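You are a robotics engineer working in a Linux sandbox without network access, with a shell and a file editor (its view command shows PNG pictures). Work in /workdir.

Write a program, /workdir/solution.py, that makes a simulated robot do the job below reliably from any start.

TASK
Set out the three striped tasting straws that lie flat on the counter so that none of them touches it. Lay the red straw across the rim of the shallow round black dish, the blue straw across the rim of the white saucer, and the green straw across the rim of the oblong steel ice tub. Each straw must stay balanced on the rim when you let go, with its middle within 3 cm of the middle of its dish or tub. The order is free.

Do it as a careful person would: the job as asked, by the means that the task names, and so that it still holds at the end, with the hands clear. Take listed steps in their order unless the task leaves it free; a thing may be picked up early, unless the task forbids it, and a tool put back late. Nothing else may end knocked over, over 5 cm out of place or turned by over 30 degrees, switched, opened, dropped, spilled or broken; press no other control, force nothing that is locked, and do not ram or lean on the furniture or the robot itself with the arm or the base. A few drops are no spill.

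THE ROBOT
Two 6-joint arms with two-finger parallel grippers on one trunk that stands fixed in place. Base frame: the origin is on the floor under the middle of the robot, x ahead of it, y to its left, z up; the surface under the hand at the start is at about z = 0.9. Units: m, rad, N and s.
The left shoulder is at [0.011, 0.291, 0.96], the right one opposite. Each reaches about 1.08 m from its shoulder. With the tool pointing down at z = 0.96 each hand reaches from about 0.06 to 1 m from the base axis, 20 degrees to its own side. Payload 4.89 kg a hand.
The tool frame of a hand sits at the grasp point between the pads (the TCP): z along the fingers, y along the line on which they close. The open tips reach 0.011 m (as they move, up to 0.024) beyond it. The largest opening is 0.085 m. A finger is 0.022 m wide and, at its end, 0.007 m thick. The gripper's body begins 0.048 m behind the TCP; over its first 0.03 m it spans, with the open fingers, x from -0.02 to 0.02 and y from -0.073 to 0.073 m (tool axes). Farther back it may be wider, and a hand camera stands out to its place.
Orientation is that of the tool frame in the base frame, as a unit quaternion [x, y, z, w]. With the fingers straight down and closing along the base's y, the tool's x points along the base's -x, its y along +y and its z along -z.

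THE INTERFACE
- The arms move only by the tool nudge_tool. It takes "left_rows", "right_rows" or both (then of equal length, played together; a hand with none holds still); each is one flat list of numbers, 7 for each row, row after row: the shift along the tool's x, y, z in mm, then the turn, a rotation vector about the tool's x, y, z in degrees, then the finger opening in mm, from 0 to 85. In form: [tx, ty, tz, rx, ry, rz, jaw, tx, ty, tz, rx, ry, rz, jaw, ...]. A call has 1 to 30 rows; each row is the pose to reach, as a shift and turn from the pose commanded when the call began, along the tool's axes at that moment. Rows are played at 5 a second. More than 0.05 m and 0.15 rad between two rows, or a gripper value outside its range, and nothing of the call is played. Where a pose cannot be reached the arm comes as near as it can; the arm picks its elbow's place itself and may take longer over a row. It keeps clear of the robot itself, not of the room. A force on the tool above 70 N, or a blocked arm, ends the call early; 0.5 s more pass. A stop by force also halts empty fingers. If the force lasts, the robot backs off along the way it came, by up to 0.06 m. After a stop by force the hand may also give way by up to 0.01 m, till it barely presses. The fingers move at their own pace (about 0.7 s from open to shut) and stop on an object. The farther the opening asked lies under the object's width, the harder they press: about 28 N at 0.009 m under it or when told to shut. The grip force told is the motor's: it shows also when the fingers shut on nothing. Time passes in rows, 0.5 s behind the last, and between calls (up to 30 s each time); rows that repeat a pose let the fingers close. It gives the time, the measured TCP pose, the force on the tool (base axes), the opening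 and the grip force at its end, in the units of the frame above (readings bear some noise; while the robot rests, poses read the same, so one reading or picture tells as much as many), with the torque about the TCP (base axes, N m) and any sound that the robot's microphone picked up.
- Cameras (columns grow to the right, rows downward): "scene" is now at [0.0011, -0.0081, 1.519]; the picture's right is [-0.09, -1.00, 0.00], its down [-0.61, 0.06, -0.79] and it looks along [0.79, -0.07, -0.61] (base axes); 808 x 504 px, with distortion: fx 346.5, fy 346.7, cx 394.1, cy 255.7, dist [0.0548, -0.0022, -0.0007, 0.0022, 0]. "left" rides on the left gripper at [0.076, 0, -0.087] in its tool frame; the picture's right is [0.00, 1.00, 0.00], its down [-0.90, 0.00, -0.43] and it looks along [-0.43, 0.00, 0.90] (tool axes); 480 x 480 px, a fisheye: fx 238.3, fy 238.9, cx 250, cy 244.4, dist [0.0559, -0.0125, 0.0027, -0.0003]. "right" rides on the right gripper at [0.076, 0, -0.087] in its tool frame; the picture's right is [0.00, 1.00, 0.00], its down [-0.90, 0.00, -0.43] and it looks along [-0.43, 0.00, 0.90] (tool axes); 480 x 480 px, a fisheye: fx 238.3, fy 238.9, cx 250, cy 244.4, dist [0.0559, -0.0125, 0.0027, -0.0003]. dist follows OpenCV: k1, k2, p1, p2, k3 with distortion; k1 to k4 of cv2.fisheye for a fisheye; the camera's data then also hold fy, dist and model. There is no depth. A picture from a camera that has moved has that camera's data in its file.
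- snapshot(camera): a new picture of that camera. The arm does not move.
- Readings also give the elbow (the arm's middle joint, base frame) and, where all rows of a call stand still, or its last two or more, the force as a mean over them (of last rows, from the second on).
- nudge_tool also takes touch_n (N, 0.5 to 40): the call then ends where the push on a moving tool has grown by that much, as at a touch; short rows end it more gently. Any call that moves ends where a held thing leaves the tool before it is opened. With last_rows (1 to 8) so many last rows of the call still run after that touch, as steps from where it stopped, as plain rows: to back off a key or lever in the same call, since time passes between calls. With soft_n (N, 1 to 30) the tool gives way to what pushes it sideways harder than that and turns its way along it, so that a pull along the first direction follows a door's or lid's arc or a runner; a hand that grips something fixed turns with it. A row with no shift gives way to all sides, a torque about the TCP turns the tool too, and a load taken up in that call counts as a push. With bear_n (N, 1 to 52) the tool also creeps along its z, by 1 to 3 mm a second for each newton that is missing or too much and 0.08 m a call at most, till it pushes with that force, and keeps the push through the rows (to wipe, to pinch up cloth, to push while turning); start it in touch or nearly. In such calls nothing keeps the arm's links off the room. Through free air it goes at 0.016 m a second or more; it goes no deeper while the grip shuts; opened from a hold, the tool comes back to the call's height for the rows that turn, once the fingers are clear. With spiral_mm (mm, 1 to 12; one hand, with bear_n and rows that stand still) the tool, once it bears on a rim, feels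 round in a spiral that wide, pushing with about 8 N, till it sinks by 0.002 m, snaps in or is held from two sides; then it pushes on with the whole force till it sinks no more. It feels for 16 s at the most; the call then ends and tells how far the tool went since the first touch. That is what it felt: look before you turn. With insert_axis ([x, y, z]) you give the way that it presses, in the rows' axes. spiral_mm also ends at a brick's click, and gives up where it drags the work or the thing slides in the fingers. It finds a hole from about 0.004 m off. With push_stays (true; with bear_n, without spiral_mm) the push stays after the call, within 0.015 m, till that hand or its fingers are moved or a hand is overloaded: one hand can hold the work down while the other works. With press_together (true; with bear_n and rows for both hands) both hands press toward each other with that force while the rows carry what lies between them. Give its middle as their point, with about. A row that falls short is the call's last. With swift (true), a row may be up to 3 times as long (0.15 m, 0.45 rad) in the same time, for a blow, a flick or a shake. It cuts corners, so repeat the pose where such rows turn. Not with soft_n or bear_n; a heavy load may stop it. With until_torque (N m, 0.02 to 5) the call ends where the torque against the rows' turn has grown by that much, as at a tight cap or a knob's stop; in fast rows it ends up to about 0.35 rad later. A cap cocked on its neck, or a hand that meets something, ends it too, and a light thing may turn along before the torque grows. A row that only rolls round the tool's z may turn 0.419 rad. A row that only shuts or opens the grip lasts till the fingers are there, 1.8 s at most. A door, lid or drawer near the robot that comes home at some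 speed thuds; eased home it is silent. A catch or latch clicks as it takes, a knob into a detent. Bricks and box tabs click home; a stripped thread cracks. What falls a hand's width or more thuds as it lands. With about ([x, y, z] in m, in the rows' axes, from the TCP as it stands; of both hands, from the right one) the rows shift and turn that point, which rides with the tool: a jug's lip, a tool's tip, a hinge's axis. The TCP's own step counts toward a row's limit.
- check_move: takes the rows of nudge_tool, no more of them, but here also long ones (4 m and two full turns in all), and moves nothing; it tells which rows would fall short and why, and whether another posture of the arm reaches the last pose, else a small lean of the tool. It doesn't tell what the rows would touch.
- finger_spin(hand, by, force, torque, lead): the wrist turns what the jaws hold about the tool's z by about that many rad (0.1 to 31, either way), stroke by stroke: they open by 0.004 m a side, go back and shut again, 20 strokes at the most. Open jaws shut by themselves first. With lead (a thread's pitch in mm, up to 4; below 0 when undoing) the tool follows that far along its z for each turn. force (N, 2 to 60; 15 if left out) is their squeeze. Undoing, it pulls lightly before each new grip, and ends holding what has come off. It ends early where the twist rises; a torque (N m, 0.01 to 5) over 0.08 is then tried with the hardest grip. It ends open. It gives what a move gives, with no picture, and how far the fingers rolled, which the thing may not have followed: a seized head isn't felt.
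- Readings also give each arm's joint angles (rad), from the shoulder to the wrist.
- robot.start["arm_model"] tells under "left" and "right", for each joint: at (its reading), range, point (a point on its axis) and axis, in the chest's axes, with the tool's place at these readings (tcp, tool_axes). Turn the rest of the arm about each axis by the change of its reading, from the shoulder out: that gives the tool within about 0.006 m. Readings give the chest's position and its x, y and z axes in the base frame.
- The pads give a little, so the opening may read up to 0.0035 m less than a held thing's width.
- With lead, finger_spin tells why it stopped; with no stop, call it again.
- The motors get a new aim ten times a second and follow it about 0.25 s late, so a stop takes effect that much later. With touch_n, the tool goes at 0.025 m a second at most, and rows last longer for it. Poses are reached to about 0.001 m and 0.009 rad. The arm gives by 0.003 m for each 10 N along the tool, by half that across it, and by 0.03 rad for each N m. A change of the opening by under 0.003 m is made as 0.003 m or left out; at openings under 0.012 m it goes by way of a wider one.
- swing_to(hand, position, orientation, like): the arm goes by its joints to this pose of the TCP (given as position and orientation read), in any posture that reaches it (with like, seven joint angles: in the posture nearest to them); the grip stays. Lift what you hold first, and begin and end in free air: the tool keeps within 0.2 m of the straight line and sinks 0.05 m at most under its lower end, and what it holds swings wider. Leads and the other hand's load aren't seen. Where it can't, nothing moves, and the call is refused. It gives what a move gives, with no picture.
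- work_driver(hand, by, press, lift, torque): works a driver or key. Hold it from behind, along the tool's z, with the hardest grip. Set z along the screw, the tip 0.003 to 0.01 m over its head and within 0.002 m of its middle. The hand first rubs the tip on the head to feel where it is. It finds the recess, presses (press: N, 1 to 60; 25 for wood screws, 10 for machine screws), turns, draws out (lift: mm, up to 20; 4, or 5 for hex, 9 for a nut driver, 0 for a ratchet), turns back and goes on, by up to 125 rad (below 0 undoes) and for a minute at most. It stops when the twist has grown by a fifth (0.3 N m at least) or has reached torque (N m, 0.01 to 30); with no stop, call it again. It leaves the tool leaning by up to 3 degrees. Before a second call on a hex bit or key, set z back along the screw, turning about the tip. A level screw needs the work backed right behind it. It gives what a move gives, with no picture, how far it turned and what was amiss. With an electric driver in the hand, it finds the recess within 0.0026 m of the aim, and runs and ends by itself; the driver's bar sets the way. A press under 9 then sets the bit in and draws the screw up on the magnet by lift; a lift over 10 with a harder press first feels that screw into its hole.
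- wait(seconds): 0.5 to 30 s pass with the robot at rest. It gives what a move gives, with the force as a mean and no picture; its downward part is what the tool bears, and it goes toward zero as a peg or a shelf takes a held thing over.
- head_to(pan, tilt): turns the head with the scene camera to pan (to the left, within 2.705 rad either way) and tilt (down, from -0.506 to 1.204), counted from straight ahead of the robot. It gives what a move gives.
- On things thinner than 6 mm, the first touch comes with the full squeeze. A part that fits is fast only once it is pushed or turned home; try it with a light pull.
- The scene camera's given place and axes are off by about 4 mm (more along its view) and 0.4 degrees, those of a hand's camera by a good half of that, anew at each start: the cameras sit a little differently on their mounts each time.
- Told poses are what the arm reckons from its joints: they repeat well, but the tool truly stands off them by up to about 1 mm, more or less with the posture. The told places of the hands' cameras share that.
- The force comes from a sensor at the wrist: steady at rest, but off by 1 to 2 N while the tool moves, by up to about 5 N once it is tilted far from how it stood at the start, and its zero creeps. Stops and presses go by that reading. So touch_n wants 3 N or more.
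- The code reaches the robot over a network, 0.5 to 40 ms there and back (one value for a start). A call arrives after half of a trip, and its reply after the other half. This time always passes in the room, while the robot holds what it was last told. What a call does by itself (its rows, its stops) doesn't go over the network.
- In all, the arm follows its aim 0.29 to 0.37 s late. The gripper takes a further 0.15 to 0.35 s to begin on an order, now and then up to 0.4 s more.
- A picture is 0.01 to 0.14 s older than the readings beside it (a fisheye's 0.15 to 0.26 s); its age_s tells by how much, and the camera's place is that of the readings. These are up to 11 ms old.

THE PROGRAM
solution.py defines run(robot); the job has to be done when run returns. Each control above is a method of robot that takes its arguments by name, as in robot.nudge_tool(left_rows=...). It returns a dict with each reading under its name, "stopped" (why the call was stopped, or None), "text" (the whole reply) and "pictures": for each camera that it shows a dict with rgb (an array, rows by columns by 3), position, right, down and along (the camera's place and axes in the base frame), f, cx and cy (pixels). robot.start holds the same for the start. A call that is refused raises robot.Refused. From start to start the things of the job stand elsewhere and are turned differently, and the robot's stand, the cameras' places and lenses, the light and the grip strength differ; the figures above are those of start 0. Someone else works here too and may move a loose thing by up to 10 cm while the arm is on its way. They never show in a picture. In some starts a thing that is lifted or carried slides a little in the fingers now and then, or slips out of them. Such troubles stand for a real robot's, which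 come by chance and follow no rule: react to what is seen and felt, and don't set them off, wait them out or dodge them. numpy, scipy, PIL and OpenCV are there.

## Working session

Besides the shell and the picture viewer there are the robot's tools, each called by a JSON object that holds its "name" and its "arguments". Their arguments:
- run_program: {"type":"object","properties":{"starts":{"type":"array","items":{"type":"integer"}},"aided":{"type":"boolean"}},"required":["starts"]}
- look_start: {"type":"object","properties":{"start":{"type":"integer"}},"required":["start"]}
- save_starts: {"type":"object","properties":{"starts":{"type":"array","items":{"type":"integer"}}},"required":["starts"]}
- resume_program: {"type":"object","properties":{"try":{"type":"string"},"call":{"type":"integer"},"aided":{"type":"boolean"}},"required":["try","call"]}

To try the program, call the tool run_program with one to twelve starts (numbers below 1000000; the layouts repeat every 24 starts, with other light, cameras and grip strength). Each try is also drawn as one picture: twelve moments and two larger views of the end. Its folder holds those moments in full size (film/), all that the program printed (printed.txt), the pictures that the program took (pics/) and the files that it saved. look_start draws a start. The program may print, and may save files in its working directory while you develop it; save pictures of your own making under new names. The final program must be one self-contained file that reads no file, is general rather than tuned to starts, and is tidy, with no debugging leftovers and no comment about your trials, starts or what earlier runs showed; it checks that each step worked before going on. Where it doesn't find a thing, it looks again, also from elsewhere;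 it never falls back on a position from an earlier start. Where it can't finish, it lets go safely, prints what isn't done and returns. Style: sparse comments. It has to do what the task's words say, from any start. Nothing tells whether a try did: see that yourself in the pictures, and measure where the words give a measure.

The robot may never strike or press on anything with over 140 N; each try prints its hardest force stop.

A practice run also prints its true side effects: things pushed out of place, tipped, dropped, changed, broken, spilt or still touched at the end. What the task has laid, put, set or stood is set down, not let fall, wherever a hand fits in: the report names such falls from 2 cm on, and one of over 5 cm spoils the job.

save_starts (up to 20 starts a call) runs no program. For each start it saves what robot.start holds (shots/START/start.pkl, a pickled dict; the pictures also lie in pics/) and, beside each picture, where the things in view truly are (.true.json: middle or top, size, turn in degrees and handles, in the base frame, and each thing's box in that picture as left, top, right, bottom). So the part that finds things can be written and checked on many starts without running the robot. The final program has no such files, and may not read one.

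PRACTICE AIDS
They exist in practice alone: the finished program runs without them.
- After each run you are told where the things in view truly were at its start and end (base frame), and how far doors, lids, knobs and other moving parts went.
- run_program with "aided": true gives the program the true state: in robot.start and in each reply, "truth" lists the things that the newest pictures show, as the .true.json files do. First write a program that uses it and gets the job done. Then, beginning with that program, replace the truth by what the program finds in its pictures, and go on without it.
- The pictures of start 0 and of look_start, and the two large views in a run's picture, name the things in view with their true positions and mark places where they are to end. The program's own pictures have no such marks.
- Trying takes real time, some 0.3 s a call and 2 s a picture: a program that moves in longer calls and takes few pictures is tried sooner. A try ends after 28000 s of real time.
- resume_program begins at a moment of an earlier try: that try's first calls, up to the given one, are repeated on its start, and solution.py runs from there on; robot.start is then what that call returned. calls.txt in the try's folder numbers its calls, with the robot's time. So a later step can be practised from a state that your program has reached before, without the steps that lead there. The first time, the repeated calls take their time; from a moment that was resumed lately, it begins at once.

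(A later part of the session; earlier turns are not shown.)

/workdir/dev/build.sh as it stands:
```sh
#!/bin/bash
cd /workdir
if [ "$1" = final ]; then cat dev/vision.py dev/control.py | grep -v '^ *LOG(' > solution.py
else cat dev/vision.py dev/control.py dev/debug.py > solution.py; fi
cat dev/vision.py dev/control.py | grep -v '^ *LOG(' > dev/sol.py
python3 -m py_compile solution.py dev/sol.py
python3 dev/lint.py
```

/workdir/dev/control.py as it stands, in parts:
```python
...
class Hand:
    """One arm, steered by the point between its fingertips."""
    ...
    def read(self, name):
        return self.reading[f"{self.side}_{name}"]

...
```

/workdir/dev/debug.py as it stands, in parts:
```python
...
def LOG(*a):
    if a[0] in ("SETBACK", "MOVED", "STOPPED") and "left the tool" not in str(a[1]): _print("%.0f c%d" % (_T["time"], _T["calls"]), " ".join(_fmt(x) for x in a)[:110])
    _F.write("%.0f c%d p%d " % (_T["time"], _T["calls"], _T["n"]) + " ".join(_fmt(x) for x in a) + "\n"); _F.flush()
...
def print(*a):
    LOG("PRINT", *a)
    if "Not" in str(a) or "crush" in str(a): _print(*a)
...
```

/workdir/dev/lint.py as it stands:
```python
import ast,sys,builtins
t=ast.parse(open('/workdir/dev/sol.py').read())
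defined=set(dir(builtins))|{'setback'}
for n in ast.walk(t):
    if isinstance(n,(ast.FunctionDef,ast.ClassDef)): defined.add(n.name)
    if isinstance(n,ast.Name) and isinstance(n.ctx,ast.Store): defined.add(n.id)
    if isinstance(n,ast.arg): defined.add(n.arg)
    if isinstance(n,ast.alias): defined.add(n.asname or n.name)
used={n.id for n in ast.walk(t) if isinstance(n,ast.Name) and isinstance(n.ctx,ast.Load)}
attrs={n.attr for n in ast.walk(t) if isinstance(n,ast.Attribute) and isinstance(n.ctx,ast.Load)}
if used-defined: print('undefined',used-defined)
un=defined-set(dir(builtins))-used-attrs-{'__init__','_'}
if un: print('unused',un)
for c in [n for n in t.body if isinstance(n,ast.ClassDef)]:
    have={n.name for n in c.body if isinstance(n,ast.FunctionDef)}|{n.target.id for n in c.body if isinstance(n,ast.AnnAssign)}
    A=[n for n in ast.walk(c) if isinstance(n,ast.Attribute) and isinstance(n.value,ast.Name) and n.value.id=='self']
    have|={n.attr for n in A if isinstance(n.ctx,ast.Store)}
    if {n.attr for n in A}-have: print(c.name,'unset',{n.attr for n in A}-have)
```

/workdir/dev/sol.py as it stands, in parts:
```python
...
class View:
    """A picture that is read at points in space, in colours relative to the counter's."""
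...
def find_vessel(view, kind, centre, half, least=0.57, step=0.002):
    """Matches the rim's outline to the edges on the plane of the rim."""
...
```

```bash
cd /workdir; cat > dev/t11.py <<'EOF'
import sys,pickle,cv2,numpy as np
sys.path.insert(0,'dev'); import sol
from sol import *
ims=[]
def load(f):
    d=pickle.load(open(f,'rb')); r=d['read']; p=d['pic']; p['rgb']=cv2.imdecode(p['rgb'],1)
    ims.append(p['rgb'][...,::-1])
    return View(p,(np.array(r['right_position']),Rotation.from_quat(r['right_orientation']))),d
ll=sol.looks_like
def spy(kind,rgb,rough):
    g=rgb.mean(axis=1)
    print('  dark %.2f bright %.2f vivid %.2f med %.2f rough %.2f'%(np.mean(g<.4),np.mean(g>1.25),np.mean(np.ptp(rgb,axis=1)>.15+.3*g),np.median(g),rough.mean()),ll(kind,rgb,rough)); return True
sol.looks_like=spy
for n in (38,42):
    v,d=load('runs/022_start19/s%03d.pkl'%n)
    print(find_vessel(v,'tub',np.array([0.491,0.258,0.95]),(0.06,0.06),0.3))
ims.pop()
load('runs/022_start3/s010.pkl'); load('runs/022_start11/s010.pkl')
cv2.imwrite('dev/t.png',np.hstack(ims))
EOF
python3 dev/t11.py
```

```text
  dark 0.15 bright 0.00 vivid 0.00 med 0.64 rough 0.97 True
Vessel(kind='tub', middle=array([0.491, 0.26 , 0.95 ]), yaw=np.float64(2.303834612632515), score=np.float32(0.51492965))
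  dark 0.16 bright 0.00 vivid 0.00 med 0.63 rough 0.97 True
Vessel(kind='tub', middle=array([0.493, 0.258, 0.95 ]), yaw=np.float64(2.303834612632515), score=np.float32(0.4478085))
```

View /workdir/dev/t.png

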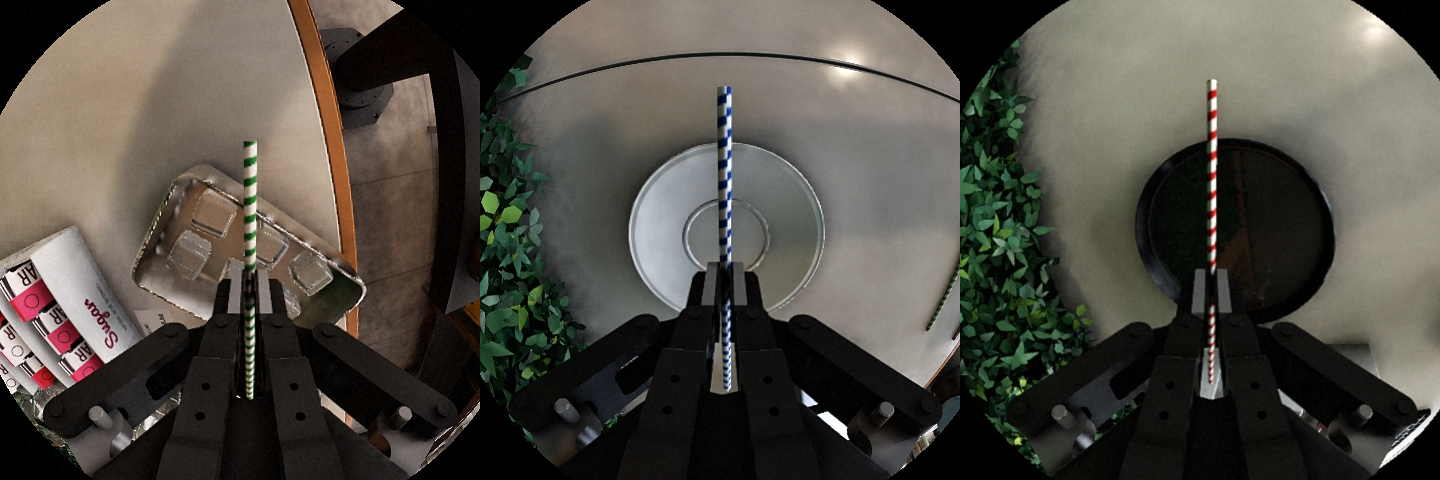

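```bash
cd /workdir; cat > dev/t12.py <<'EOF'
import glob,re,collections
for f in sorted(glob.glob('runs/01[5-9]*/log.txt')+glob.glob('runs/02*/log.txt')):
    out=[];cur=[];ab=False;want=False;z=''
    for l in open(f):
        m=re.search(r'gripped ([\d.]+) (\S+) ([\d.]+) ([\d.]+)',l)
        if m: cur.append((float(m[1]),float(m[3])*1000,float(m[4])))
        elif cur and 'MOVED' not in l:
            out.append(z+'['+' '.join('%.1f/%.0f'%c[1:] for c in cur)+']')
            if len(cur)>1 and cur[-2][1]<5.8 and cur[-2][2]<1: ab=True
            cur=[];want=True
        m=re.search(r'touch (\w+) \[ *\S+ +\S+ +([\d.]+)',l)
        if m: z='%s%.1f'%(m[1][0],(float(m[2])-.9)*1000)
        if 'INHAND' in l and want: out[-1]+='t'+l.split()[-1]; want=False
        if 'left the tool' in l: out.append('SLIP')
        if ' DROP' in l: out.append('DROP')
    if ab: print(f.split('/')[1],' '.join(out))
EOF
python3 dev/t12.py | cut -c1-420
```

```text
015_start13 T-0.2[6.4/0 5.6/2 5.9/0 5.3/5] SLIP T0.0[5.9/0 5.6/0 5.3/5] SLIP T-0.1[5.6/1 5.9/0 5.3/5]t157 T-0.2[5.9/0 5.9/0 5.3/5]t23 T-0.1[5.9/0 5.9/0 5.3/5] SLIP T-0.1[5.9/0 5.9/0 5.3/5]t158
015_start19 T0.4[5.9/2 5.9/0 5.1/5] SLIP F8.3[5.9/0 5.5/0 5.1/6]t113 T0.6[5.9/0 5.9/0 5.1/5]t23 T0.6[5.9/0 5.9/0 5.1/5]t22
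016_start11 T-0.3[6.5/0 5.7/2 6.1/0 5.3/4] SLIP F23.5[6.1/0 6.5/0 5.7/2 5.7/2]t60 DROP F19.0[6.1/0 6.1/0 5.7/3]t58 T-0.3[6.1/0 6.1/0 5.3/3]t23 DROP F17.8[6.5/0 5.7/2 5.7/0 4.2/18]t23 T-0.2[5.7/3 6.1/0 5.3/3] SLIP F25.9[6.1/0 6.5/0 5.7/2 5.7/3]t120 DROP T49.7[6.1/0 6.1/0 5.3/4]t113
016_start4 T0.0[5.9/0 6.4/0 5.3/4 5.3/6]t16 DROP F16.1[5.9/0 5.9/0 5.6/6]t58 T-0.2[5.9/0 5.9/0 5.3/6] SLIP F17.8[5.6/0 5.6/0 5.3/6]t68 DROP F17.4[5.3/6 5.3/6 2.5/31]t69 T0.0[5.9/0 5.9/0 5.3/5]t23 DROP F39.2[5.9/0 5.9/0 5.6/6]t18
016_start7 T0.1[5.7/3 5.9/0 5.1/6]t30 DROP T2.8[5.9/0 5.9/0 4.1/0] T2.9[5.7/0 5.7/0 5.1/0] T0.1[5.7/3 5.9/0 5.1/6]t22 DROP T26.1[5.9/0 5.9/0 5.1/6]t23 T-0.1[5.9/0 5.9/0 5.1/6]t23
016_start9 T0.0[6.0/0 6.0/0 5.3/5]t22 SLIP F18.6[6.0/0 6.0/0 5.3/4]t22 T-0.2[6.0/0 6.0/0 5.3/6] SLIP T0.0[5.5/0 5.5/1 5.3/6]t22 DROP F28.6[6.0/0 5.5/0 5.5/7]t28 T-0.2[6.0/1 6.0/0 5.3/5]t23 DROP F35.8[6.0/0 6.0/0 5.5/6]t1
018_start11 T-0.2[6.5/0 5.7/2 6.1/0 5.3/3] SLIP F23.1[6.1/0 6.5/0 5.7/2 5.7/4]t167 DROP F17.2[6.1/0 6.1/0 5.7/3]t120 T-0.3[6.1/0 6.1/0 5.3/3]t23 DROP F16.7[6.1/0 6.1/0 5.3/3]t22 T-0.4[6.1/0 6.1/0 5.3/3] SLIP F29.3[5.7/0 5.7/0 5.7/4]t33 DROP T-0.4[6.1/0 5.7/0 5.3/4] SLIP F47.9[5.7/0 6.1/0 5.3/3]t157
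021_start12 T-0.4[6.3/0 5.7/4 6.1/0 5.3/6]t23 SLIP T-0.5[5.7/0 5.7/1 5.3/6]t14 T-0.6[6.1/0 6.1/0 5.3/5]t23 DROP T-0.5[6.1/0 6.1/0 5.3/5]t23 T-0.4[6.1/0 6.1/0 5.3/6]t23
021_start19 T0.6[5.9/2 5.9/0 5.1/6]t23 SLIP T0.5[5.5/0 5.5/1 5.1/5]t23 T0.5[5.9/0 5.9/0 5.1/5]t23 SLIP T0.7[5.9/0 5.9/0 5.1/4]t23 T0.7[5.9/0 5.9/0 5.1/5]t22
022_start11 T-0.4[5.7/2 6.1/0 5.3/3]t23 SLIP T-0.3[5.7/0 5.7/0 3.4/18]t36 T-0.5[6.1/0 6.1/0 5.3/3] SLIP T-0.3[6.1/0 6.5/0 5.7/1 5.3/3]t112 T-0.3[6.1/0 6.1/0 5.7/2] SLIP T-0.1[6.5/0 5.7/1 6.1/0 5.3/3] SLIP T-0.2[6.1/0 6.5/0 5.7/2 5.3/3]t113
022_start19 T0.4[5.9/2 5.9/0 5.1/6]t23 SLIP F9.9[5.5/0 5.5/0 5.1/5]t63 T0.3[5.9/0 5.9/0 5.1/6]t23 T0.6[5.9/0 5.9/0 5.1/5]t22 T0.5[5.9/0 5.9/0 5.1/5]t23 T0.7[5.9/0 5.9/0 5.1/5] SLIP T0.7[5.5/0 5.5/0 5.1/5]t157 T0.8[5.9/0 5.9/0 5.1/6]t157
```

```bash
cd /workdir; sed -n 60,70p runs/022_start11/calls.txt; cat > solution.py <<'EOF'
def run(robot):
    def jaw(j, n=5):
        r = robot.nudge_tool(right_rows=[0, 0, 0, 0, 0, 0, j] * n)
        return "%.1f:%.1f/%.1f" % (j, 1000 * r["right_grip_width"], r["right_grasp_force"])
    print(*[jaw(j) for j in (4.5, 4.5, 4.5)])
EOF
```

```text
60 74.0 s nudge_tool
61 75.2 s nudge_tool
62 79.0 s nudge_tool
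63 79.8 s nudge_tool
64 81.8 s nudge_tool
65 83.8 s nudge_tool
66 85.6 s nudge_tool
67 87.4 s nudge_tool
68 89.4 s nudge_tool
69 91.2 s nudge_tool
70 91.2 s check_move
```

{"name": "resume_program", "arguments": {"try": "022_start11", "call": 67}}

```text
start 11: the program ran to its end; ended at 93 s after 3 calls; force stops 0; side effects: glass of straws straw9 broken; glass of straws straw9 is still touched; glass of straws straw9 was dropped, not set down; paper straw was let fall 6 cm into its place; picture: runs/023_start11/film.png
truly, at the start (base frame, m): paper straw middle [0.484, -0.117, 0.903], turned -90.0 degrees; rimming dish middle [0.831, 0.069, 0.913], turned -163.0 degrees; paper straw middle [0.512, -0.132, 0.903], turned -90.0 degrees; saucer middle [0.757, -0.261, 0.91], turned 134.0 degrees; paper straw middle [0.592, -0.268, 0.903], turned -90.0 degrees; ice tub middle [0.523, 0.143, 0.925], turned 153.0 degrees; sponge middle [0.61, -0.45, 0.916]; ice cube middle [0.475, 0.145, 0.917], turned 141.0 degrees; ice cube middle [0.514, 0.125, 0.917], turned 156.0 degrees; ice cube middle [0.493, 0.181, 0.917], turned 139.0 degrees; ice cube middle [0.532, 0.161, 0.917], turned 163.0 degrees; ice cube middle [0.553, 0.105, 0.917], turned 161.0 degrees; ice cube middle [0.571, 0.141, 0.917], turned 153.0 degrees; kitchen scale tare button middle [0.764, -0.565, 0.919], slid to -0.0 (shut 0.0, open 0.002); coaster middle [0.6, -0.63, 0.909], turned -70.0 degrees; coaster middle [0.6, -0.63, 0.903], turned -90.0 degrees
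truly, at the end (base frame, m): paper straw middle [0.486, -0.112, 0.903], turned -91.0 degrees; rimming dish middle [0.831, 0.069, 0.913], turned -163.0 degrees; paper straw middle [0.512, -0.132, 0.903], turned -90.0 degrees; saucer middle [0.757, -0.261, 0.91], turned 134.0 degrees; paper straw middle [0.592, -0.268, 0.903], turned -90.0 degrees; ice tub middle [0.523, 0.143, 0.925], turned 153.0 degrees; ice cube middle [0.553, 0.105, 0.917], turned 161.0 degrees; top counter drawer middle [0.647, -0.081, 0.761], slid to 0.0 (shut 0.0, open 0.4); ice cube middle [0.514, 0.125, 0.917], turned 156.0 degrees; ice cube middle [0.475, 0.145, 0.917], turned 141.0 degrees; ice cube middle [0.571, 0.141, 0.917], turned 153.0 degrees; ice cube middle [0.532, 0.161, 0.917], turned 163.0 degrees; ice cube middle [0.493, 0.181, 0.917], turned 139.0 degrees; stemless glass middle [0.566, 0.82, 0.959], turned -43.0 degrees; sponge middle [0.61, -0.45, 0.916]; stemless glass middle [0.638, 0.737, 0.959], turned -168.0 degrees
truly, parts that move: kitchen scale tare button slides from 0 (shut) to 2 (open) mm: -0 at the start, -0 to -0 on the way, -0 at the end; top counter drawer slides from 0 (shut) to 400 (open) mm: 0 at the start, 0 to 0 on the way, 0 at the end
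4.5:3.4/17.7 4.5:3.4/18.0 4.5:3.4/18.3
```

```bash
cd /workdir; cat > solution.py <<'EOF'
def run(robot):
    def jaw(j, n=5):
        r = robot.nudge_tool(right_rows=[0, 0, 0, 0, 0, 0, j] * n)
        return "%.1f:%.1f/%.1f" % (j, 1000 * r["right_grip_width"], r["right_grasp_force"])
    print(*[jaw(j) for j in (4.9, 4.9, 14, 4.9, 14, 4.8, 14, 4.7, 14, 4.6, 14, 4.5, 14, 4.3, 14, 4.1, 14, 3.9, 14, 3.7)])
EOF
```

```text
(no output)
```

{"name": "resume_program", "arguments": {"try": "022_start11", "call": 67}}

```text
start 11: the program ran to its end; ended at 127 s after 20 calls; force stops 0; side effects: glass of straws straw9 broken; glass of straws straw9 was dropped, not set down; paper straw was let fall 6 cm into its place; picture: runs/024_start11/film.png
truly, at the start (base frame, m): paper straw middle [0.484, -0.117, 0.903], turned -90.0 degrees; rimming dish middle [0.831, 0.069, 0.913], turned -163.0 degrees; paper straw middle [0.512, -0.132, 0.903], turned -90.0 degrees; saucer middle [0.757, -0.261, 0.91], turned 134.0 degrees; paper straw middle [0.592, -0.268, 0.903], turned -90.0 degrees; ice tub middle [0.523, 0.143, 0.925], turned 153.0 degrees; sponge middle [0.61, -0.45, 0.916]; ice cube middle [0.475, 0.145, 0.917], turned 141.0 degrees; ice cube middle [0.514, 0.125, 0.917], turned 156.0 degrees; ice cube middle [0.493, 0.181, 0.917], turned 139.0 degrees; ice cube middle [0.532, 0.161, 0.917], turned 163.0 degrees; ice cube middle [0.553, 0.105, 0.917], turned 161.0 degrees; ice cube middle [0.571, 0.141, 0.917], turned 153.0 degrees; kitchen scale tare button middle [0.764, -0.565, 0.919], slid to -0.0 (shut 0.0, open 0.002); coaster middle [0.6, -0.63, 0.909], turned -70.0 degrees; coaster middle [0.6, -0.63, 0.903], turned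 -90.0 degrees
truly, at the end (base frame, m): paper straw middle [0.486, -0.112, 0.903], turned -91.0 degrees; rimming dish middle [0.831, 0.069, 0.913], turned -163.0 degrees; paper straw middle [0.512, -0.132, 0.903], turned -90.0 degrees; saucer middle [0.757, -0.261, 0.91], turned 134.0 degrees; paper straw middle [0.592, -0.268, 0.903], turned -90.0 degrees; ice tub middle [0.523, 0.143, 0.925], turned 153.0 degrees; ice cube middle [0.553, 0.105, 0.917], turned 161.0 degrees; top counter drawer middle [0.647, -0.081, 0.761], slid to 0.0 (shut 0.0, open 0.4); ice cube middle [0.514, 0.125, 0.917], turned 156.0 degrees; ice cube middle [0.475, 0.145, 0.917], turned 141.0 degrees; ice cube middle [0.571, 0.141, 0.917], turned 153.0 degrees; ice cube middle [0.532, 0.161, 0.917], turned 163.0 degrees; ice cube middle [0.493, 0.181, 0.917], turned 139.0 degrees; stemless glass middle [0.566, 0.82, 0.959], turned -43.0 degrees; sponge middle [0.61, -0.45, 0.916]; stemless glass middle [0.638, 0.737, 0.959], turned -168.0 degrees
truly, parts that move: kitchen scale tare button slides from 0 (shut) to 2 (open) mm: -0 at the start, -0 to -0 on the way, -0 at the end; top counter drawer slides from 0 (shut) to 400 (open) mm: 0 at the start, 0 to 0 on the way, 0 at the end
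4.9:3.4/17.7 4.9:3.4/18.0 14.0:14.1/0.1 4.9:4.2/0.1 14.0:14.1/0.0 4.8:4.2/0.1 14.0:14.1/0.0 4.7:4.2/0.0 14.0:14.1/0.0 4.6:4.6/0.0 14.0:14.4/0.0 4.5:4.9/0.1 14.0:13.7/0.0 4.3:4.2/2.8 14.0:14.1/0.1 4.1:4.2/0.1 14.0:14.1/0.0 3.9:4.2/0.1 14.0:14.1/0.1 3.7:4.2/0.1
```

```bash
cd /workdir; ls runs | sed 's/_start.*//' | uniq -c | tr '\n' ' '; echo; ls dev; for d in $(ls runs | sed 's/_start.*//' | uniq); do f=$(ls -d runs/${d}_* | head -1); echo "$f $(wc -l < $f/solution.py) $(grep -hE '^(OPEN_MM|TOUCH_MM|GRIP_MM|EASE|LOOSE)' $f/solution.py | tr '\n' ';')"; done
```

```text
      1 002       1 003       2 004       6 005       1 006       3 007       6 008       1 009       4 010       4 011       3 012      10 013       1 014       8 015       6 016       6 017       5 018      10 019      12 020       4 021       6 022       1 023       1 024 
__pycache__
build.sh
c1.py
c2.py
c3.py
c4.py
c5.py
c6.py
c7.py
c8.py
cam.py
cand.pkl
control.py
control_before_lowcarry.py
control_old.py
data.py
debug.py
e1.py
e2.py
exp1.py
exp_drop.py
exp_moved.py
exp_pair.py
final_v1.py
final_v2.py
g.sh
h.png
lay.py
lint.py
m0.png
m1.png
m2.png
m3.png
m4.png
mont.py
mont2.py
o.png
o.py
sheet.py
sol.py
sol_prev.py
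t.png
t1.png
t1.py
t10.py
t11.py
t12.py
t2.png
t2.py
t3.py
t4.py
t5.py
t6.py
t7.py
t8.py
t9.py
tile.py
vision.py
vision_old.py
runs/002_start0 88 
runs/003_start0 85 
runs/004_start1 701 OPEN_MM = 14.0;GRIP_MM = 4.0;
runs/005_start14 719 OPEN_MM = 14.0;GRIP_MM = 4.0;
runs/006_start14 8 
runs/007_start14 667 OPEN_MM = 14.0;GRIP_MM = 4.0;
runs/008_start10 811 OPEN_MM = 14.0;GRIP_MM = (5.0, 4.8, 4.6, 4.5);
runs/009_start10 748 OPEN_MM = 14.0;GRIP_MM = (5.0, 4.8, 4.6, 4.5);
runs/010_start10 756 OPEN_MM = 14.0;GRIP_MM = (5.0, 4.8, 4.6, 4.5);
runs/011_start10 756 OPEN_MM = 14.0;GRIP_MM = (5.0, 4.8, 4.6, 4.5);
runs/012_start11 761 OPEN_MM = 14.0;GRIP_MM = (5.0, 4.8, 4.6, 4.5);
runs/013_start0 846 OPEN_MM = 14.0;TOUCH_MM, GRIP_MM = 5.7, 4.5;
runs/014_start13 790 OPEN_MM = 14.0;TOUCH_MM, GRIP_MM = 5.7, 4.5;
runs/015_start1 856 OPEN_MM = 14.0;TOUCH_MM, GRIP_MM = 5.5, 4.5;
runs/016_start11 872 OPEN_MM = 14.0;TOUCH_MM, GRIP_MM = 5.5, 4.5;
runs/017_start11 899 OPEN_MM = 14.0;TOUCH_MM, GRIP_MM = 5.5, 4.5;
runs/018_start11 899 OPEN_MM = 14.0;TOUCH_MM, GRIP_MM = 5.5, 4.5;
runs/019_start1008 812 OPEN_MM = 14.0;TOUCH_MM, GRIP_MM = 5.5, 4.5;
runs/020_start10230 816 OPEN_MM = 14.0;TOUCH_MM, GRIP_MM = 5.5, 4.5;
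runs/021_start0 950 OPEN_MM = 14.0;TOUCH_MM, GRIP_MM = 5.5, 4.5;
runs/022_start0 963 OPEN_MM = 14.0;TOUCH_MM, GRIP_MM = 5.5, 4.5;
runs/023_start11 5 
runs/024_start11 5 
```

```bash
cd /workdir; for r in 002_start0 003_start0 006_start14 014_start13; do echo == $r; cut -c1-170 runs/$r/printed.txt | head -40; done; cat runs/006_start14/solution.py; tail -18 runs/014_start13/solution.py; sed -n 45,85p runs/003_start0/solution.py
```

```text
== 002_start0
3.7 [0.3997 0.5499 1.2004] err (array([-0.3, -0.1,  0.4]), array([ 0.11, -0.  , -0.  ])) [0.3, 0.5, -0.2] [-0.07, 0.04, -0.01] 0.0852 0.0 None []
time: 3.7
left_position: [0.3997, 0.5499, 1.2004]
left_orientation: [0.0, 1.0, -0.001, 0.0]
left_contact_force: [0.3, 0.5, -0.2]
left_wrist_torque: [-0.07, 0.04, -0.01]
left_grip_width: 0.0852
left_grasp_force: 0.0
left_joint angles: [-0.744, -0.347, 0.0, 1.705, 1.356, 1.569, -0.745]
left_elbow: [-0.0421, 0.3169, 1.3601]
right_position: [0.5173, -0.2161, 1.1416]
right_orientation: [0.0, 1.0, 0.0, 0.001]
right_contact_force: [0.4, 0.0, 0.0]
right_wrist_torque: [-0.01, 0.06, 0.0]
right_grip_width: 0.0852
right_grasp_force: 0.1
right_joint angles: [0.148, -0.023, 0.0, 1.597, 1.574, 1.571, 0.148]
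right_elbow: [0.0489, -0.414, 1.3851]
left joints allow a turn about the tool's z of: [2.269, -3.665]
chest position: [-0.0001, -0.0002, 0.96]
chest axes: [[1.0, 0.0, 0.0001], [0.0, 1.0, 0.0001], [-0.0001, -0.0001, 1.0]]
head pan, tilt: [-0.093, 0.658]
6.7 [ 0.4196 -0.4502  1.1501] err (array([-0.4, -0.2,  0.1]), array([ 0.16, -0.16, -0.  ])) [0.5, 0.3, -0.2] [-0.05, 0.1, 0.01] 0.0156 0.1 None []
  truth [([0.627, -0.022, 0.903], -90.0, 0), ([0.551, -0.218, 0.903], -90.0, 0), ([0.587, -0.023, 0.903], -90.0, 0)]
dict_keys(['stopped', 'text', 'taken', 'truth', 'pictures'])
{'stopped': None, 'text': 'right hand would fall short: row 1 (row 1: joint 3 at its end (1 is at the shoulder); short by 0.155 m and 0.0 rad; no clear posture reaches th
{'stopped': None, 'text': 'every row is in reach', 'every row is in reach': '', 'truth': [{'name': 'paper straw', 'centre': [0.627, -0.022, 0.903], 'size': [0.197, 0.006,
Traceback (most recent call last):
  File "solution.py", line 60, in run
    a.move([c[0],c[1],1.03],R,jaw=16); a.snap('right')
    ~~~~~~^^^^^^^^^^^^^^^^^^^^^^^^^^^
  File "solution.py", line 27, in move
    p0,R0=s.pose(h)
          ~~~~~~^^^
  File "solution.py", line 25, in pose
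    def pose(s,h='right'): return np.array(s.s[h+'_position']),Rot.from_quat(s.s[h+'_orientation'])
== 003_start0
3.7 [0.3996 0.5504 1.2009] err (array([-0.4,  0.4,  0.9]), array([ 0.11, -0.  , -0.  ])) [0.2, 0.3, -0.2] [-0.04, 0.02, 0.0] 0.0852 0.0 None []
6.7 [ 0.4196 -0.4498  1.1504] err (array([-0.4,  0.2,  0.4]), array([-0.  , -0.  ,  0.16])) [0.4, 0.5, -0.2] [-0.08, 0.07, 0.0] 0.0156 0.1 None []
  truth [([0.627, -0.022, 0.903], -90.0, 0), ([0.551, -0.218, 0.903], -90.0, 0), ([0.587, -0.023, 0.903], -90.0, 0)]
dict_keys(['stopped', 'text', 'taken', 'truth', 'pictures'])
11.8 [ 0.6263 -0.0213  1.0297] err (array([-0.7,  0.7, -0.3]), array([-0.08,  0.08,  0.16])) [0.2, 0.2, -0.2] [-0.02, 0.05, 0.0] 0.0156 0.1 None []
  truth [([0.627, -0.022, 0.903], -90.0, 0), ([0.551, -0.218, 0.903], -90.0, 0), ([0.587, -0.023, 0.903], -90.0, 0)]
13.1 [ 0.6268 -0.0217  0.945 ] err (array([-0.2,  0.3,  0. ]), array([-0.08,  0.08, -0.4 ])) [0.3, 0.1, 0.0] [-0.04, 0.06, 0.02] 0.0156 0.1 None []
  truth [([0.627, -0.022, 0.903], -90.0, 0), ([0.551, -0.218, 0.903], -90.0, 0), ([0.587, -0.023, 0.903], -90.0, 0)]
14.3 [ 0.6269 -0.022   0.9291] err (array([-0.1,  0. ,  0.1]), array([-0.08,  0.08,  0.08])) [0.9, -0.3, -0.2] [0.05, 0.15, 0.0] 0.0156 0.2 None []
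rel 1 None 15.6 [ 0.627 -0.022  0.928] err None [0.5, 0.1, 0.1] [-0.03, 0.09, 0.01] 0.0156 0.0 None []
rel 1 None 16.8 [ 0.6271 -0.022   0.927 ] err None [0.4, 0.0, 0.2] [0.0, 0.07, 0.01] 0.0156 0.1 None []
rel 1 None 18.0 [ 0.6268 -0.022   0.926 ] err None [0.8, 0.3, 0.3] [-0.06, 0.12, 0.01] 0.0156 0.1 None []
rel 1 None 19.3 [ 0.627  -0.0221  0.925 ] err None [0.3, 0.7, 0.7] [-0.09, 0.06, 0.02] 0.0156 0.0 None []
rel 1 None 20.5 [ 0.627  -0.022   0.9247] err None [0.7, 0.4, 2.8] [-0.06, 0.08, 0.02] 0.0156 0.0 None []
rel 1 None 21.8 [ 0.627  -0.0221  0.9247] err None [0.2, 0.0, 5.7] [-0.06, 0.1, 0.03] 0.0156 0.2 None []
rel -2.21 None 23.0 [ 0.627  -0.022   0.9247] err None [0.7, 0.4, 1.1] [-0.03, 0.1, 0.02] 0.0156 0.3 None []
rel 0 4 25.0 [ 0.627  -0.022   0.9247] err None [0.4, 0.7, 0.8] [-0.1, 0.07, 0.02] 0.0057 6.5 None []
  truth [([0.627, -0.022, 0.903], -90.0, 0), ([0.551, -0.218, 0.903], -90.0, 0), ([0.587, -0.023, 0.903], -90.0, 0)]
rel -10 None 26.3 [ 0.6273 -0.0218  0.9346] err None [0.4, 0.2, -0.6] [-0.03, 0.04, -0.01] 0.0057 6.7 None []
rel -60 None 27.7 [ 0.6267 -0.0226  0.9954] err None [0.4, 0.3, -0.2] [-0.06, 0.07, -0.01] 0.0057 6.5 None []
  truth [([0.626, -0.023, 0.974], -90.0, 0), ([0.551, -0.218, 0.903], -90.0, 0), ([0.587, -0.023, 0.903], -90.0, 0)]
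29.2 [ 0.745  -0.0201  0.9943] err (array([ 0. , -0.1, -0.4]), array([-0.08, -0.4 ,  0.08])) [0.0, 0.3, -0.1] [-0.06, 0.0, 0.0] 0.0057 6.1 None []
  truth [([0.745, -0.02, 0.973], -90.0, 1), ([0.551, -0.218, 0.903], -90.0, 0), ([0.587, -0.023, 0.903], -90.0, 0)]
  truth [([0.745, -0.02, 0.973], -90.0, 1), ([0.551, -0.218, 0.903], -90.0, 0), ([0.587, -0.023, 0.903], -90.0, 0)]
30.6 [ 0.7456 -0.0202  0.9536] err (array([ 0.6, -0.2, -0.1]), array([0.08, 0.08, 0.08])) [0.6, 0.3, 0.2] [-0.04, 0.09, 0.02] 0.0057 6.8 None []
rel 0.5 None 31.9 [ 0.7456 -0.0202  0.9537] err None [0.6, 0.4, 0.6] [-0.06, 0.08, 0.03] 0.0057 6.7 None []
rel 0.5 None 33.1 [ 0.7457 -0.0204  0.9525] err None [0.2, 0.5, 0.4] [-0.07, 0.02, 0.02] 0.0057 6.0 None []
rel 0.5 None 34.3 [ 0.7457 -0.0204  0.9525] err None [0.3, 0.5, 0.2] [-0.07, 0.04, 0.02] 0.0057 6.9 None []
rel 0.5 None 35.6 [ 0.7458 -0.0204  0.9517] err None [0.8, 0.7, -0.2] [-0.1, 0.12, 0.01] 0.0057 6.3 None []
rel 0.5 None 36.8 [ 0.7458 -0.0204  0.9517] err None [0.6, 0.3, -0.1] [-0.05, 0.1, 0.02] 0.0057 6.1 None []
rel 0.5 None 38.0 [ 0.7456 -0.0203  0.9511] err None [0.7, 0.4, 1.2] [-0.07, 0.12, 0.01] 0.0057 6.6 None []
  truth [([0.745, -0.02, 0.929], -90.0, 0), ([0.551, -0.218, 0.903], -90.0, 0), ([0.587, -0.023, 0.903], -90.0, 0)]
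rel 0 13 40.1 [ 0.7456 -0.0203  0.9511] err None [0.7, 0.4, 0.2] [-0.06, 0.09, 0.01] 0.0129 0.1 None []
  truth [([0.744, -0.02, 0.929], -90.0, 23), ([0.551, -0.218, 0.903], -90.0, 0), ([0.587, -0.023, 0.903], -90.0, 0)]
rel -10 None 41.8 [ 0.7456 -0.0204  0.9614] err None [0.7, 0.3, -0.1] [-0.06, 0.09, -0.01] 0.0129 0.0 None []
rel -60 None 43.2 [ 0.7454 -0.0196  1.0204] err None [0.2, 0.4, -0.5] [-0.05, 0.03, 0.0] 0.0129 0.0 None []
  truth [([0.744, -0.02, 0.929], -90.0, 23), ([0.551, -0.218, 0.903], -90.0, 0), ([0.587, -0.023, 0.903], -90.0, 0)]
  truth [([0.744, -0.02, 0.929], -90.0, 23), ([0.551, -0.218, 0.903], -90.0, 0), ([0.587, -0.023, 0.903], -90.0, 0)]
51.6 [ 0.5513 -0.2187  1.0296] err (array([ 0.3, -0.7, -0.4]), array([ 0.16,  0.  , -0.16])) [0.7, 0.4, 0.1] [-0.05, 0.11, 0.01] 0.0159 0.0 None []
  truth [([0.744, -0.02, 0.929], -90.0, 23), ([0.551, -0.218, 0.903], -90.0, 0), ([0.587, -0.023, 0.903], -90.0, 0)]
== 006_start14
[14] -20 32.0 0.0144 0.1 -0.4 None
[4] 0 33.3 0.0049 0.1 -0.6 None
[4] 0 34.2 0.0049 0.0 -0.3 None
[14] 0 35.5 0.0141 0.1 -0.4 None
[5] 0 36.6 0.0057 0.1 -0.4 None
[5] 0 37.5 0.0057 0.1 -0.4 None
[14] 0 38.8 0.0137 0.0 -0.4 None
[6] 0 40.0 0.0057 0.1 -0.4 None
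[14] 0 41.3 0.0137 0.1 -0.3 None
[3] 0 42.6 0.003 0.1 -0.3 None
[14] 0 43.9 0.0141 0.0 -0.4 None
[2] 0 45.2 0.0023 0.1 -0.5 None
[14] 0 46.5 0.0144 0.1 -0.5 None
[9] 0 47.8 0.0091 0.0 -0.6 None
[5.5] 0 49.4 0.0061 0.1 -0.5 None
[14] 0 50.7 0.0141 0.0 -0.4 None
[14, 14] 19.7 51.8 0.0141 0.0 0.3 None
[9] 0 53.1 0.0084 0.1 0.4 None
[6] 0 54.7 0.0061 2.1 0.2 None
[6] 0 55.6 0.0061 1.9 0.2 None
[14] 0 56.9 0.0141 0.0 0.3 None
[9] 0 58.0 0.0099 0.1 0.2 None
[5.5] 0 59.4 0.0057 1.8 0.2 None
[5.5] 0 60.3 0.0057 1.3 0.3 None
[14] 0 61.6 0.0141 0.0 0.3 None
[8.5] 0 62.7 0.008 0.0 0.3 None
[5] 0 64.2 0.0057 0.1 0.4 None
[5] 0 65.1 0.0057 0.0 0.4 None
[5] 0 66.0 0.0057 0.0 0.3 None
[14] 0 67.3 0.0137 0.0 0.3 None
[8] 0 68.6 0.0076 0.0 0.3 None
[4.5] 0 70.2 0.0042 24.5 0.3 None
[4.5] 0 71.0 0.0034 24.5 0.4 None
[4.5] 0 71.9 0.0034 23.9 0.5 None
[14] 0 73.2 0.0141 0.1 0.4 None
[7.5] 0 74.5 0.008 0.0 0.2 None
[4] 0 76.2 0.0034 2.6 0.3 None
[4] 0 77.1 0.0034 24.2 0.3 None
[4] 0 78.0 0.0034 24.4 0.3 None
== 014_start13
first 140
14 4.5 45(143) 48(140) 39(140) 39(140) 36(137) 36(137) 53(143) 48(137) 53(143) 48(137) 36(143) 53(140) 45(143) 45(137)
24 14.5 143(235) 143(235) 143(235) 143(235) 143(235) 143(235) 143(235) 143(235)
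40 30.5 305(403) 305(403) 305(403) 305(403) 305(403) 305(403) 305(403) 305(403)
20 4.5 53(204) 45(196) 53(199) 45(204) 48(196) 36(196) 56(204) 48(199) 39(199) 39(199)
40 4.5 36(395) 36(403) 48(400) 39(400) 39(400) 45(403) 48(395) 36(403) 53(400) 39(400)
12 4.5 45(123) 48(115) 36(115) 53(123) 48(115) 53(123) 48(115) 36(115) 53(120) 45(123)
14 9 87(140) 81(140) 81(140) 84(143) 87(140) 95(137) 95(137) 92(143)
48>48>48 36>36>36 56>56>56 48>48>48 39>39>39 39>39>39 39>39>39 39>39>39 36>36>36 36>36>36 53>53>53 48>48>48 36>36>36 36>36>36 [1.6 2.6 3.6]
def run(robot):
    def go(js,dz=0):
        r=robot.nudge_tool(right_rows=[v for j in js for v in (0,0,dz,0,0,0,j)])
        print(js,dz,r['time'],r['right_grip_width'],r['right_grasp_force'],r['right_contact_force'][2],r['stopped'])
    go([14],-20)
    for j in (4,4,14,5,5,14,6,14,3,14,2,14,9,5.5,14): go([j])
    go([14,14],19.7)
    for j in (9,6,6,14,9,5.5,5.5,14,8.5,5,5,5,14,8,4.5,4.5,4.5,14,7.5,4,4,4): go([j])
def run(robot):
    job=Job(robot); job.prepare(); h=job.hand
    def rd(): return '%.0f'%(h.read('grip_width')*10000)+('/%.0f'%h.read('grasp_force') if h.read('grasp_force')>.5 else '')
    def go(j,n=1):
        h.jaw=j; h.rest(n); return rd()
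    def fast(j,s):
        t=h.reading['time']; h.jaw=j; h.play([[2*s,0,0,0,0,0]]); o=[rd()]; ts=[h.reading['time']-t]
        for _ in range(2):
            h.reading=robot.head_to(pan=-0.04,tilt=0.75); o.append(rd()); ts.append(h.reading['time']-t)
        return '>'.join(o),ts
    print('first',rd())
    for a,b,n in ((14,4.5,14),(24,14.5,8),(40,30.5,8),(20,4.5,10),(40,4.5,10),(12,4.5,10),(14,9,8)):
        if a!=14 or b!=4.5: go(a)
        print(a,b,*[go(b)+'('+go(a)+')' for _ in range(n)])
    o=[]
    for i in range(14):
        r,ts=fast(4.5,(-1)**i); o.append(r); go(14)
    print(*o,np.round(ts,2))
        return r
def run(robot):
    a=A(robot)
    T=robot.start['truth']
    a.move([0.40,0.55,1.2],frame(np.pi),h='left')
    a.move([0.42,-0.45,1.15],frame(-np.pi/2),jaw=16)
    r=robot.head_to(pan=0,tilt=0.75)
    r=a.snap('scene'); print(r.keys())
    S=[t for t in T if 'straw' in t['name']]
    V=[[t for t in T if t['name']==n][0] for n in ('rimming dish','saucer','ice tub')]
    for k,(st,v) in enumerate(zip(S,V)):
        c=np.array(st['centre']); R=frame(-np.pi/2)
        a.move([c[0],c[1],1.03],R,jaw=16); a.snap('right')
        a.move([c[0],c[1],0.945],R); a.snap('right')
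        a.move([c[0],c[1],0.929],R,hold=2)
        if k==0:
            for i in range(8):
                a.rel(1,hold=2)
                if a.s['right_contact_force'][2]>3: break
        else:
            a.rel(9,n=9,touch_n=3)
            a.rel(0,hold=2)
        f=a.s['right_contact_force'][2]
        a.rel(-0.3*f-0.5,hold=2)
        a.rel(0,jaw=[4,2,0][k],hold=4); a.snap('right')
        z0=a.pose()[0][2]
        a.rel(-10,n=3);a.rel(-60,n=4); a.snap('right')
        t=np.array(v['centre']); yaw=-np.pi/2 if k<2 else np.radians(v['yaw']-90)
        R=frame(yaw); zt=z0+v['foot_top_z'][1]-0.9
        a.move([t[0],t[1],z0+0.07],R); a.snap('right'); a.snap('scene')
        a.move([t[0],t[1],zt+0.003],R,hold=2)
        f0=a.s['right_contact_force'][2]
        for i in range(12):
            a.rel(0.5,hold=2)
            if a.s['right_contact_force'][2]-f0>0.7: break
        a.snap('right')
        a.rel(0,jaw=13,hold=4); a.snap('right')
        a.rel(-10,n=5);a.rel(-60,n=4); a.snap('right')
        robot.wait(seconds=5); a.snap('right')
    a.move([0.42,-0.45,1.15],frame(-np.pi/2),jaw=16)
    a.snap('scene')
```

```bash
cd /workdir; cat > solution.py <<'EOF'
import numpy as np
def run(robot):
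    def jaw(j, n=5):
        r = robot.nudge_tool(right_rows=[0, 0, 0, 0, 0, 0, j] * n)
        s = "%.1f:%.1f/%.0f" % (j, 1000 * r["right_grip_width"], r["right_grasp_force"])
        T = [t for t in robot.snapshot(camera="right")["truth"] if t["name"] == "paper straw"]
        t = min(T, key=lambda t: np.linalg.norm(np.subtract(t["centre"], r["right_position"])))
        return s + "(x%.0f t%s)" % (1000 * t["centre"][0], t["tilt"])
    print(robot.start["right_position"], *[jaw(j) for j in (14, 5.5, 14, 5.5, 14, 5.5, 14, 4.5, 14, 4.5, 14, 4.5, 14, 4.5, 14, 4.5)])
EOF
```

```text
(no output)
```

{"name": "resume_program", "arguments": {"try": "022_start11", "call": 67, "aided": true}}

```text
start 11: the program ran to its end; ended at 119 s after 32 calls; force stops 0; side effects: glass of straws straw9 is still touched; glass of straws straw9 was dropped, not set down; paper straw was let fall 6 cm into its place; picture: runs/025_start11/film.png
truly, at the start (base frame, m): paper straw middle [0.484, -0.117, 0.903], turned -90.0 degrees; rimming dish middle [0.831, 0.069, 0.913], turned -163.0 degrees; paper straw middle [0.512, -0.132, 0.903], turned -90.0 degrees; saucer middle [0.757, -0.261, 0.91], turned 134.0 degrees; paper straw middle [0.592, -0.268, 0.903], turned -90.0 degrees; ice tub middle [0.523, 0.143, 0.925], turned 153.0 degrees; sponge middle [0.61, -0.45, 0.916]; ice cube middle [0.475, 0.145, 0.917], turned 141.0 degrees; ice cube middle [0.514, 0.125, 0.917], turned 156.0 degrees; ice cube middle [0.493, 0.181, 0.917], turned 139.0 degrees; ice cube middle [0.532, 0.161, 0.917], turned 163.0 degrees; ice cube middle [0.553, 0.105, 0.917], turned 161.0 degrees; ice cube middle [0.571, 0.141, 0.917], turned 153.0 degrees; kitchen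 scale tare button middle [0.764, -0.565, 0.919], slid to -0.0 (shut 0.0, open 0.002); coaster middle [0.6, -0.63, 0.909], turned -70.0 degrees; coaster middle [0.6, -0.63, 0.903], turned -90.0 degrees
truly, at the end (base frame, m): paper straw middle [0.486, -0.112, 0.903], turned -91.0 degrees; rimming dish middle [0.831, 0.069, 0.913], turned -163.0 degrees; paper straw middle [0.512, -0.132, 0.903], turned -90.0 degrees; saucer middle [0.757, -0.261, 0.91], turned 134.0 degrees; paper straw middle [0.592, -0.268, 0.903], turned -90.0 degrees; ice tub middle [0.523, 0.143, 0.925], turned 153.0 degrees; ice cube middle [0.553, 0.105, 0.917], turned 161.0 degrees; top counter drawer middle [0.647, -0.081, 0.761], slid to 0.0 (shut 0.0, open 0.4); ice cube middle [0.514, 0.125, 0.917], turned 156.0 degrees; ice cube middle [0.475, 0.145, 0.917], turned 141.0 degrees; ice cube middle [0.571, 0.141, 0.917], turned 153.0 degrees; ice cube middle [0.532, 0.161, 0.917], turned 163.0 degrees; ice cube middle [0.493, 0.181, 0.917], turned 139.0 degrees; stemless glass middle [0.566, 0.82, 0.959], turned -43.0 degrees; sponge middle [0.61, -0.45, 0.916]; stemless glass middle [0.638, 0.737, 0.959], turned -168.0 degrees
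truly, parts that move: kitchen scale tare button slides from 0 (shut) to 2 (open) mm: -0 at the start, -0 to -0 on the way, -0 at the end; top counter drawer slides from 0 (shut) to 400 (open) mm: 0 at the start, 0 to 0 on the way, 0 at the end
[0.4858, -0.1095, 0.9242] 14.0:13.7/0(x486 t23) 5.5:5.7/0(x486 t23) 14.0:14.1/0(x486 t23) 5.5:6.1/0(x486 t23) 14.0:14.1/0(x486 t23) 5.5:6.1/0(x486 t23) 14.0:14.1/0(x486 t23) 4.5:5.3/3(x486 t23) 14.0:14.1/0(x486 t23) 4.5:5.3/3(x486 t23) 14.0:14.1/0(x486 t23) 4.5:5.3/3(x486 t23) 14.0:14.1/0(x486 t23) 4.5:5.3/3(x486 t23) 14.0:14.1/0(x486 t23) 4.5:5.3/3(x486 t23)
```

```bash
cd /workdir; cat > dev/exp_phase.py <<'EOF'

def _grip(self):
    def jaw(j):
        self.jaw = j; self.reading = self.robot.nudge_tool(right_rows=[0, 0, 0, 0, 0, 0, float(j)] * 5)
        return self.width, self.read("grasp_force")
    jaw(5.5)
    for o in np.arange(12, 17.01, 0.2):
        seq = []
        for _ in range(8):
            a = jaw(14)[0]; w, f = jaw(5.5); seq.append("%.1f>%.1f/%.0f" % (a, w, f))
            if 5.8 < w < 6.15 and f < 1: break
        a = jaw(o)[0]; w, f = jaw(5.5)
        LOG("PHASE", "%.1f: %.1f>%.1f/%.0f" % (o, a, w, f), "|", *seq)
    jaw(14)
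    raise SystemExit
Hand.grip = _grip
EOF
dev/build.sh; cat dev/exp_phase.py >> solution.py
```

```text
(no output)
```

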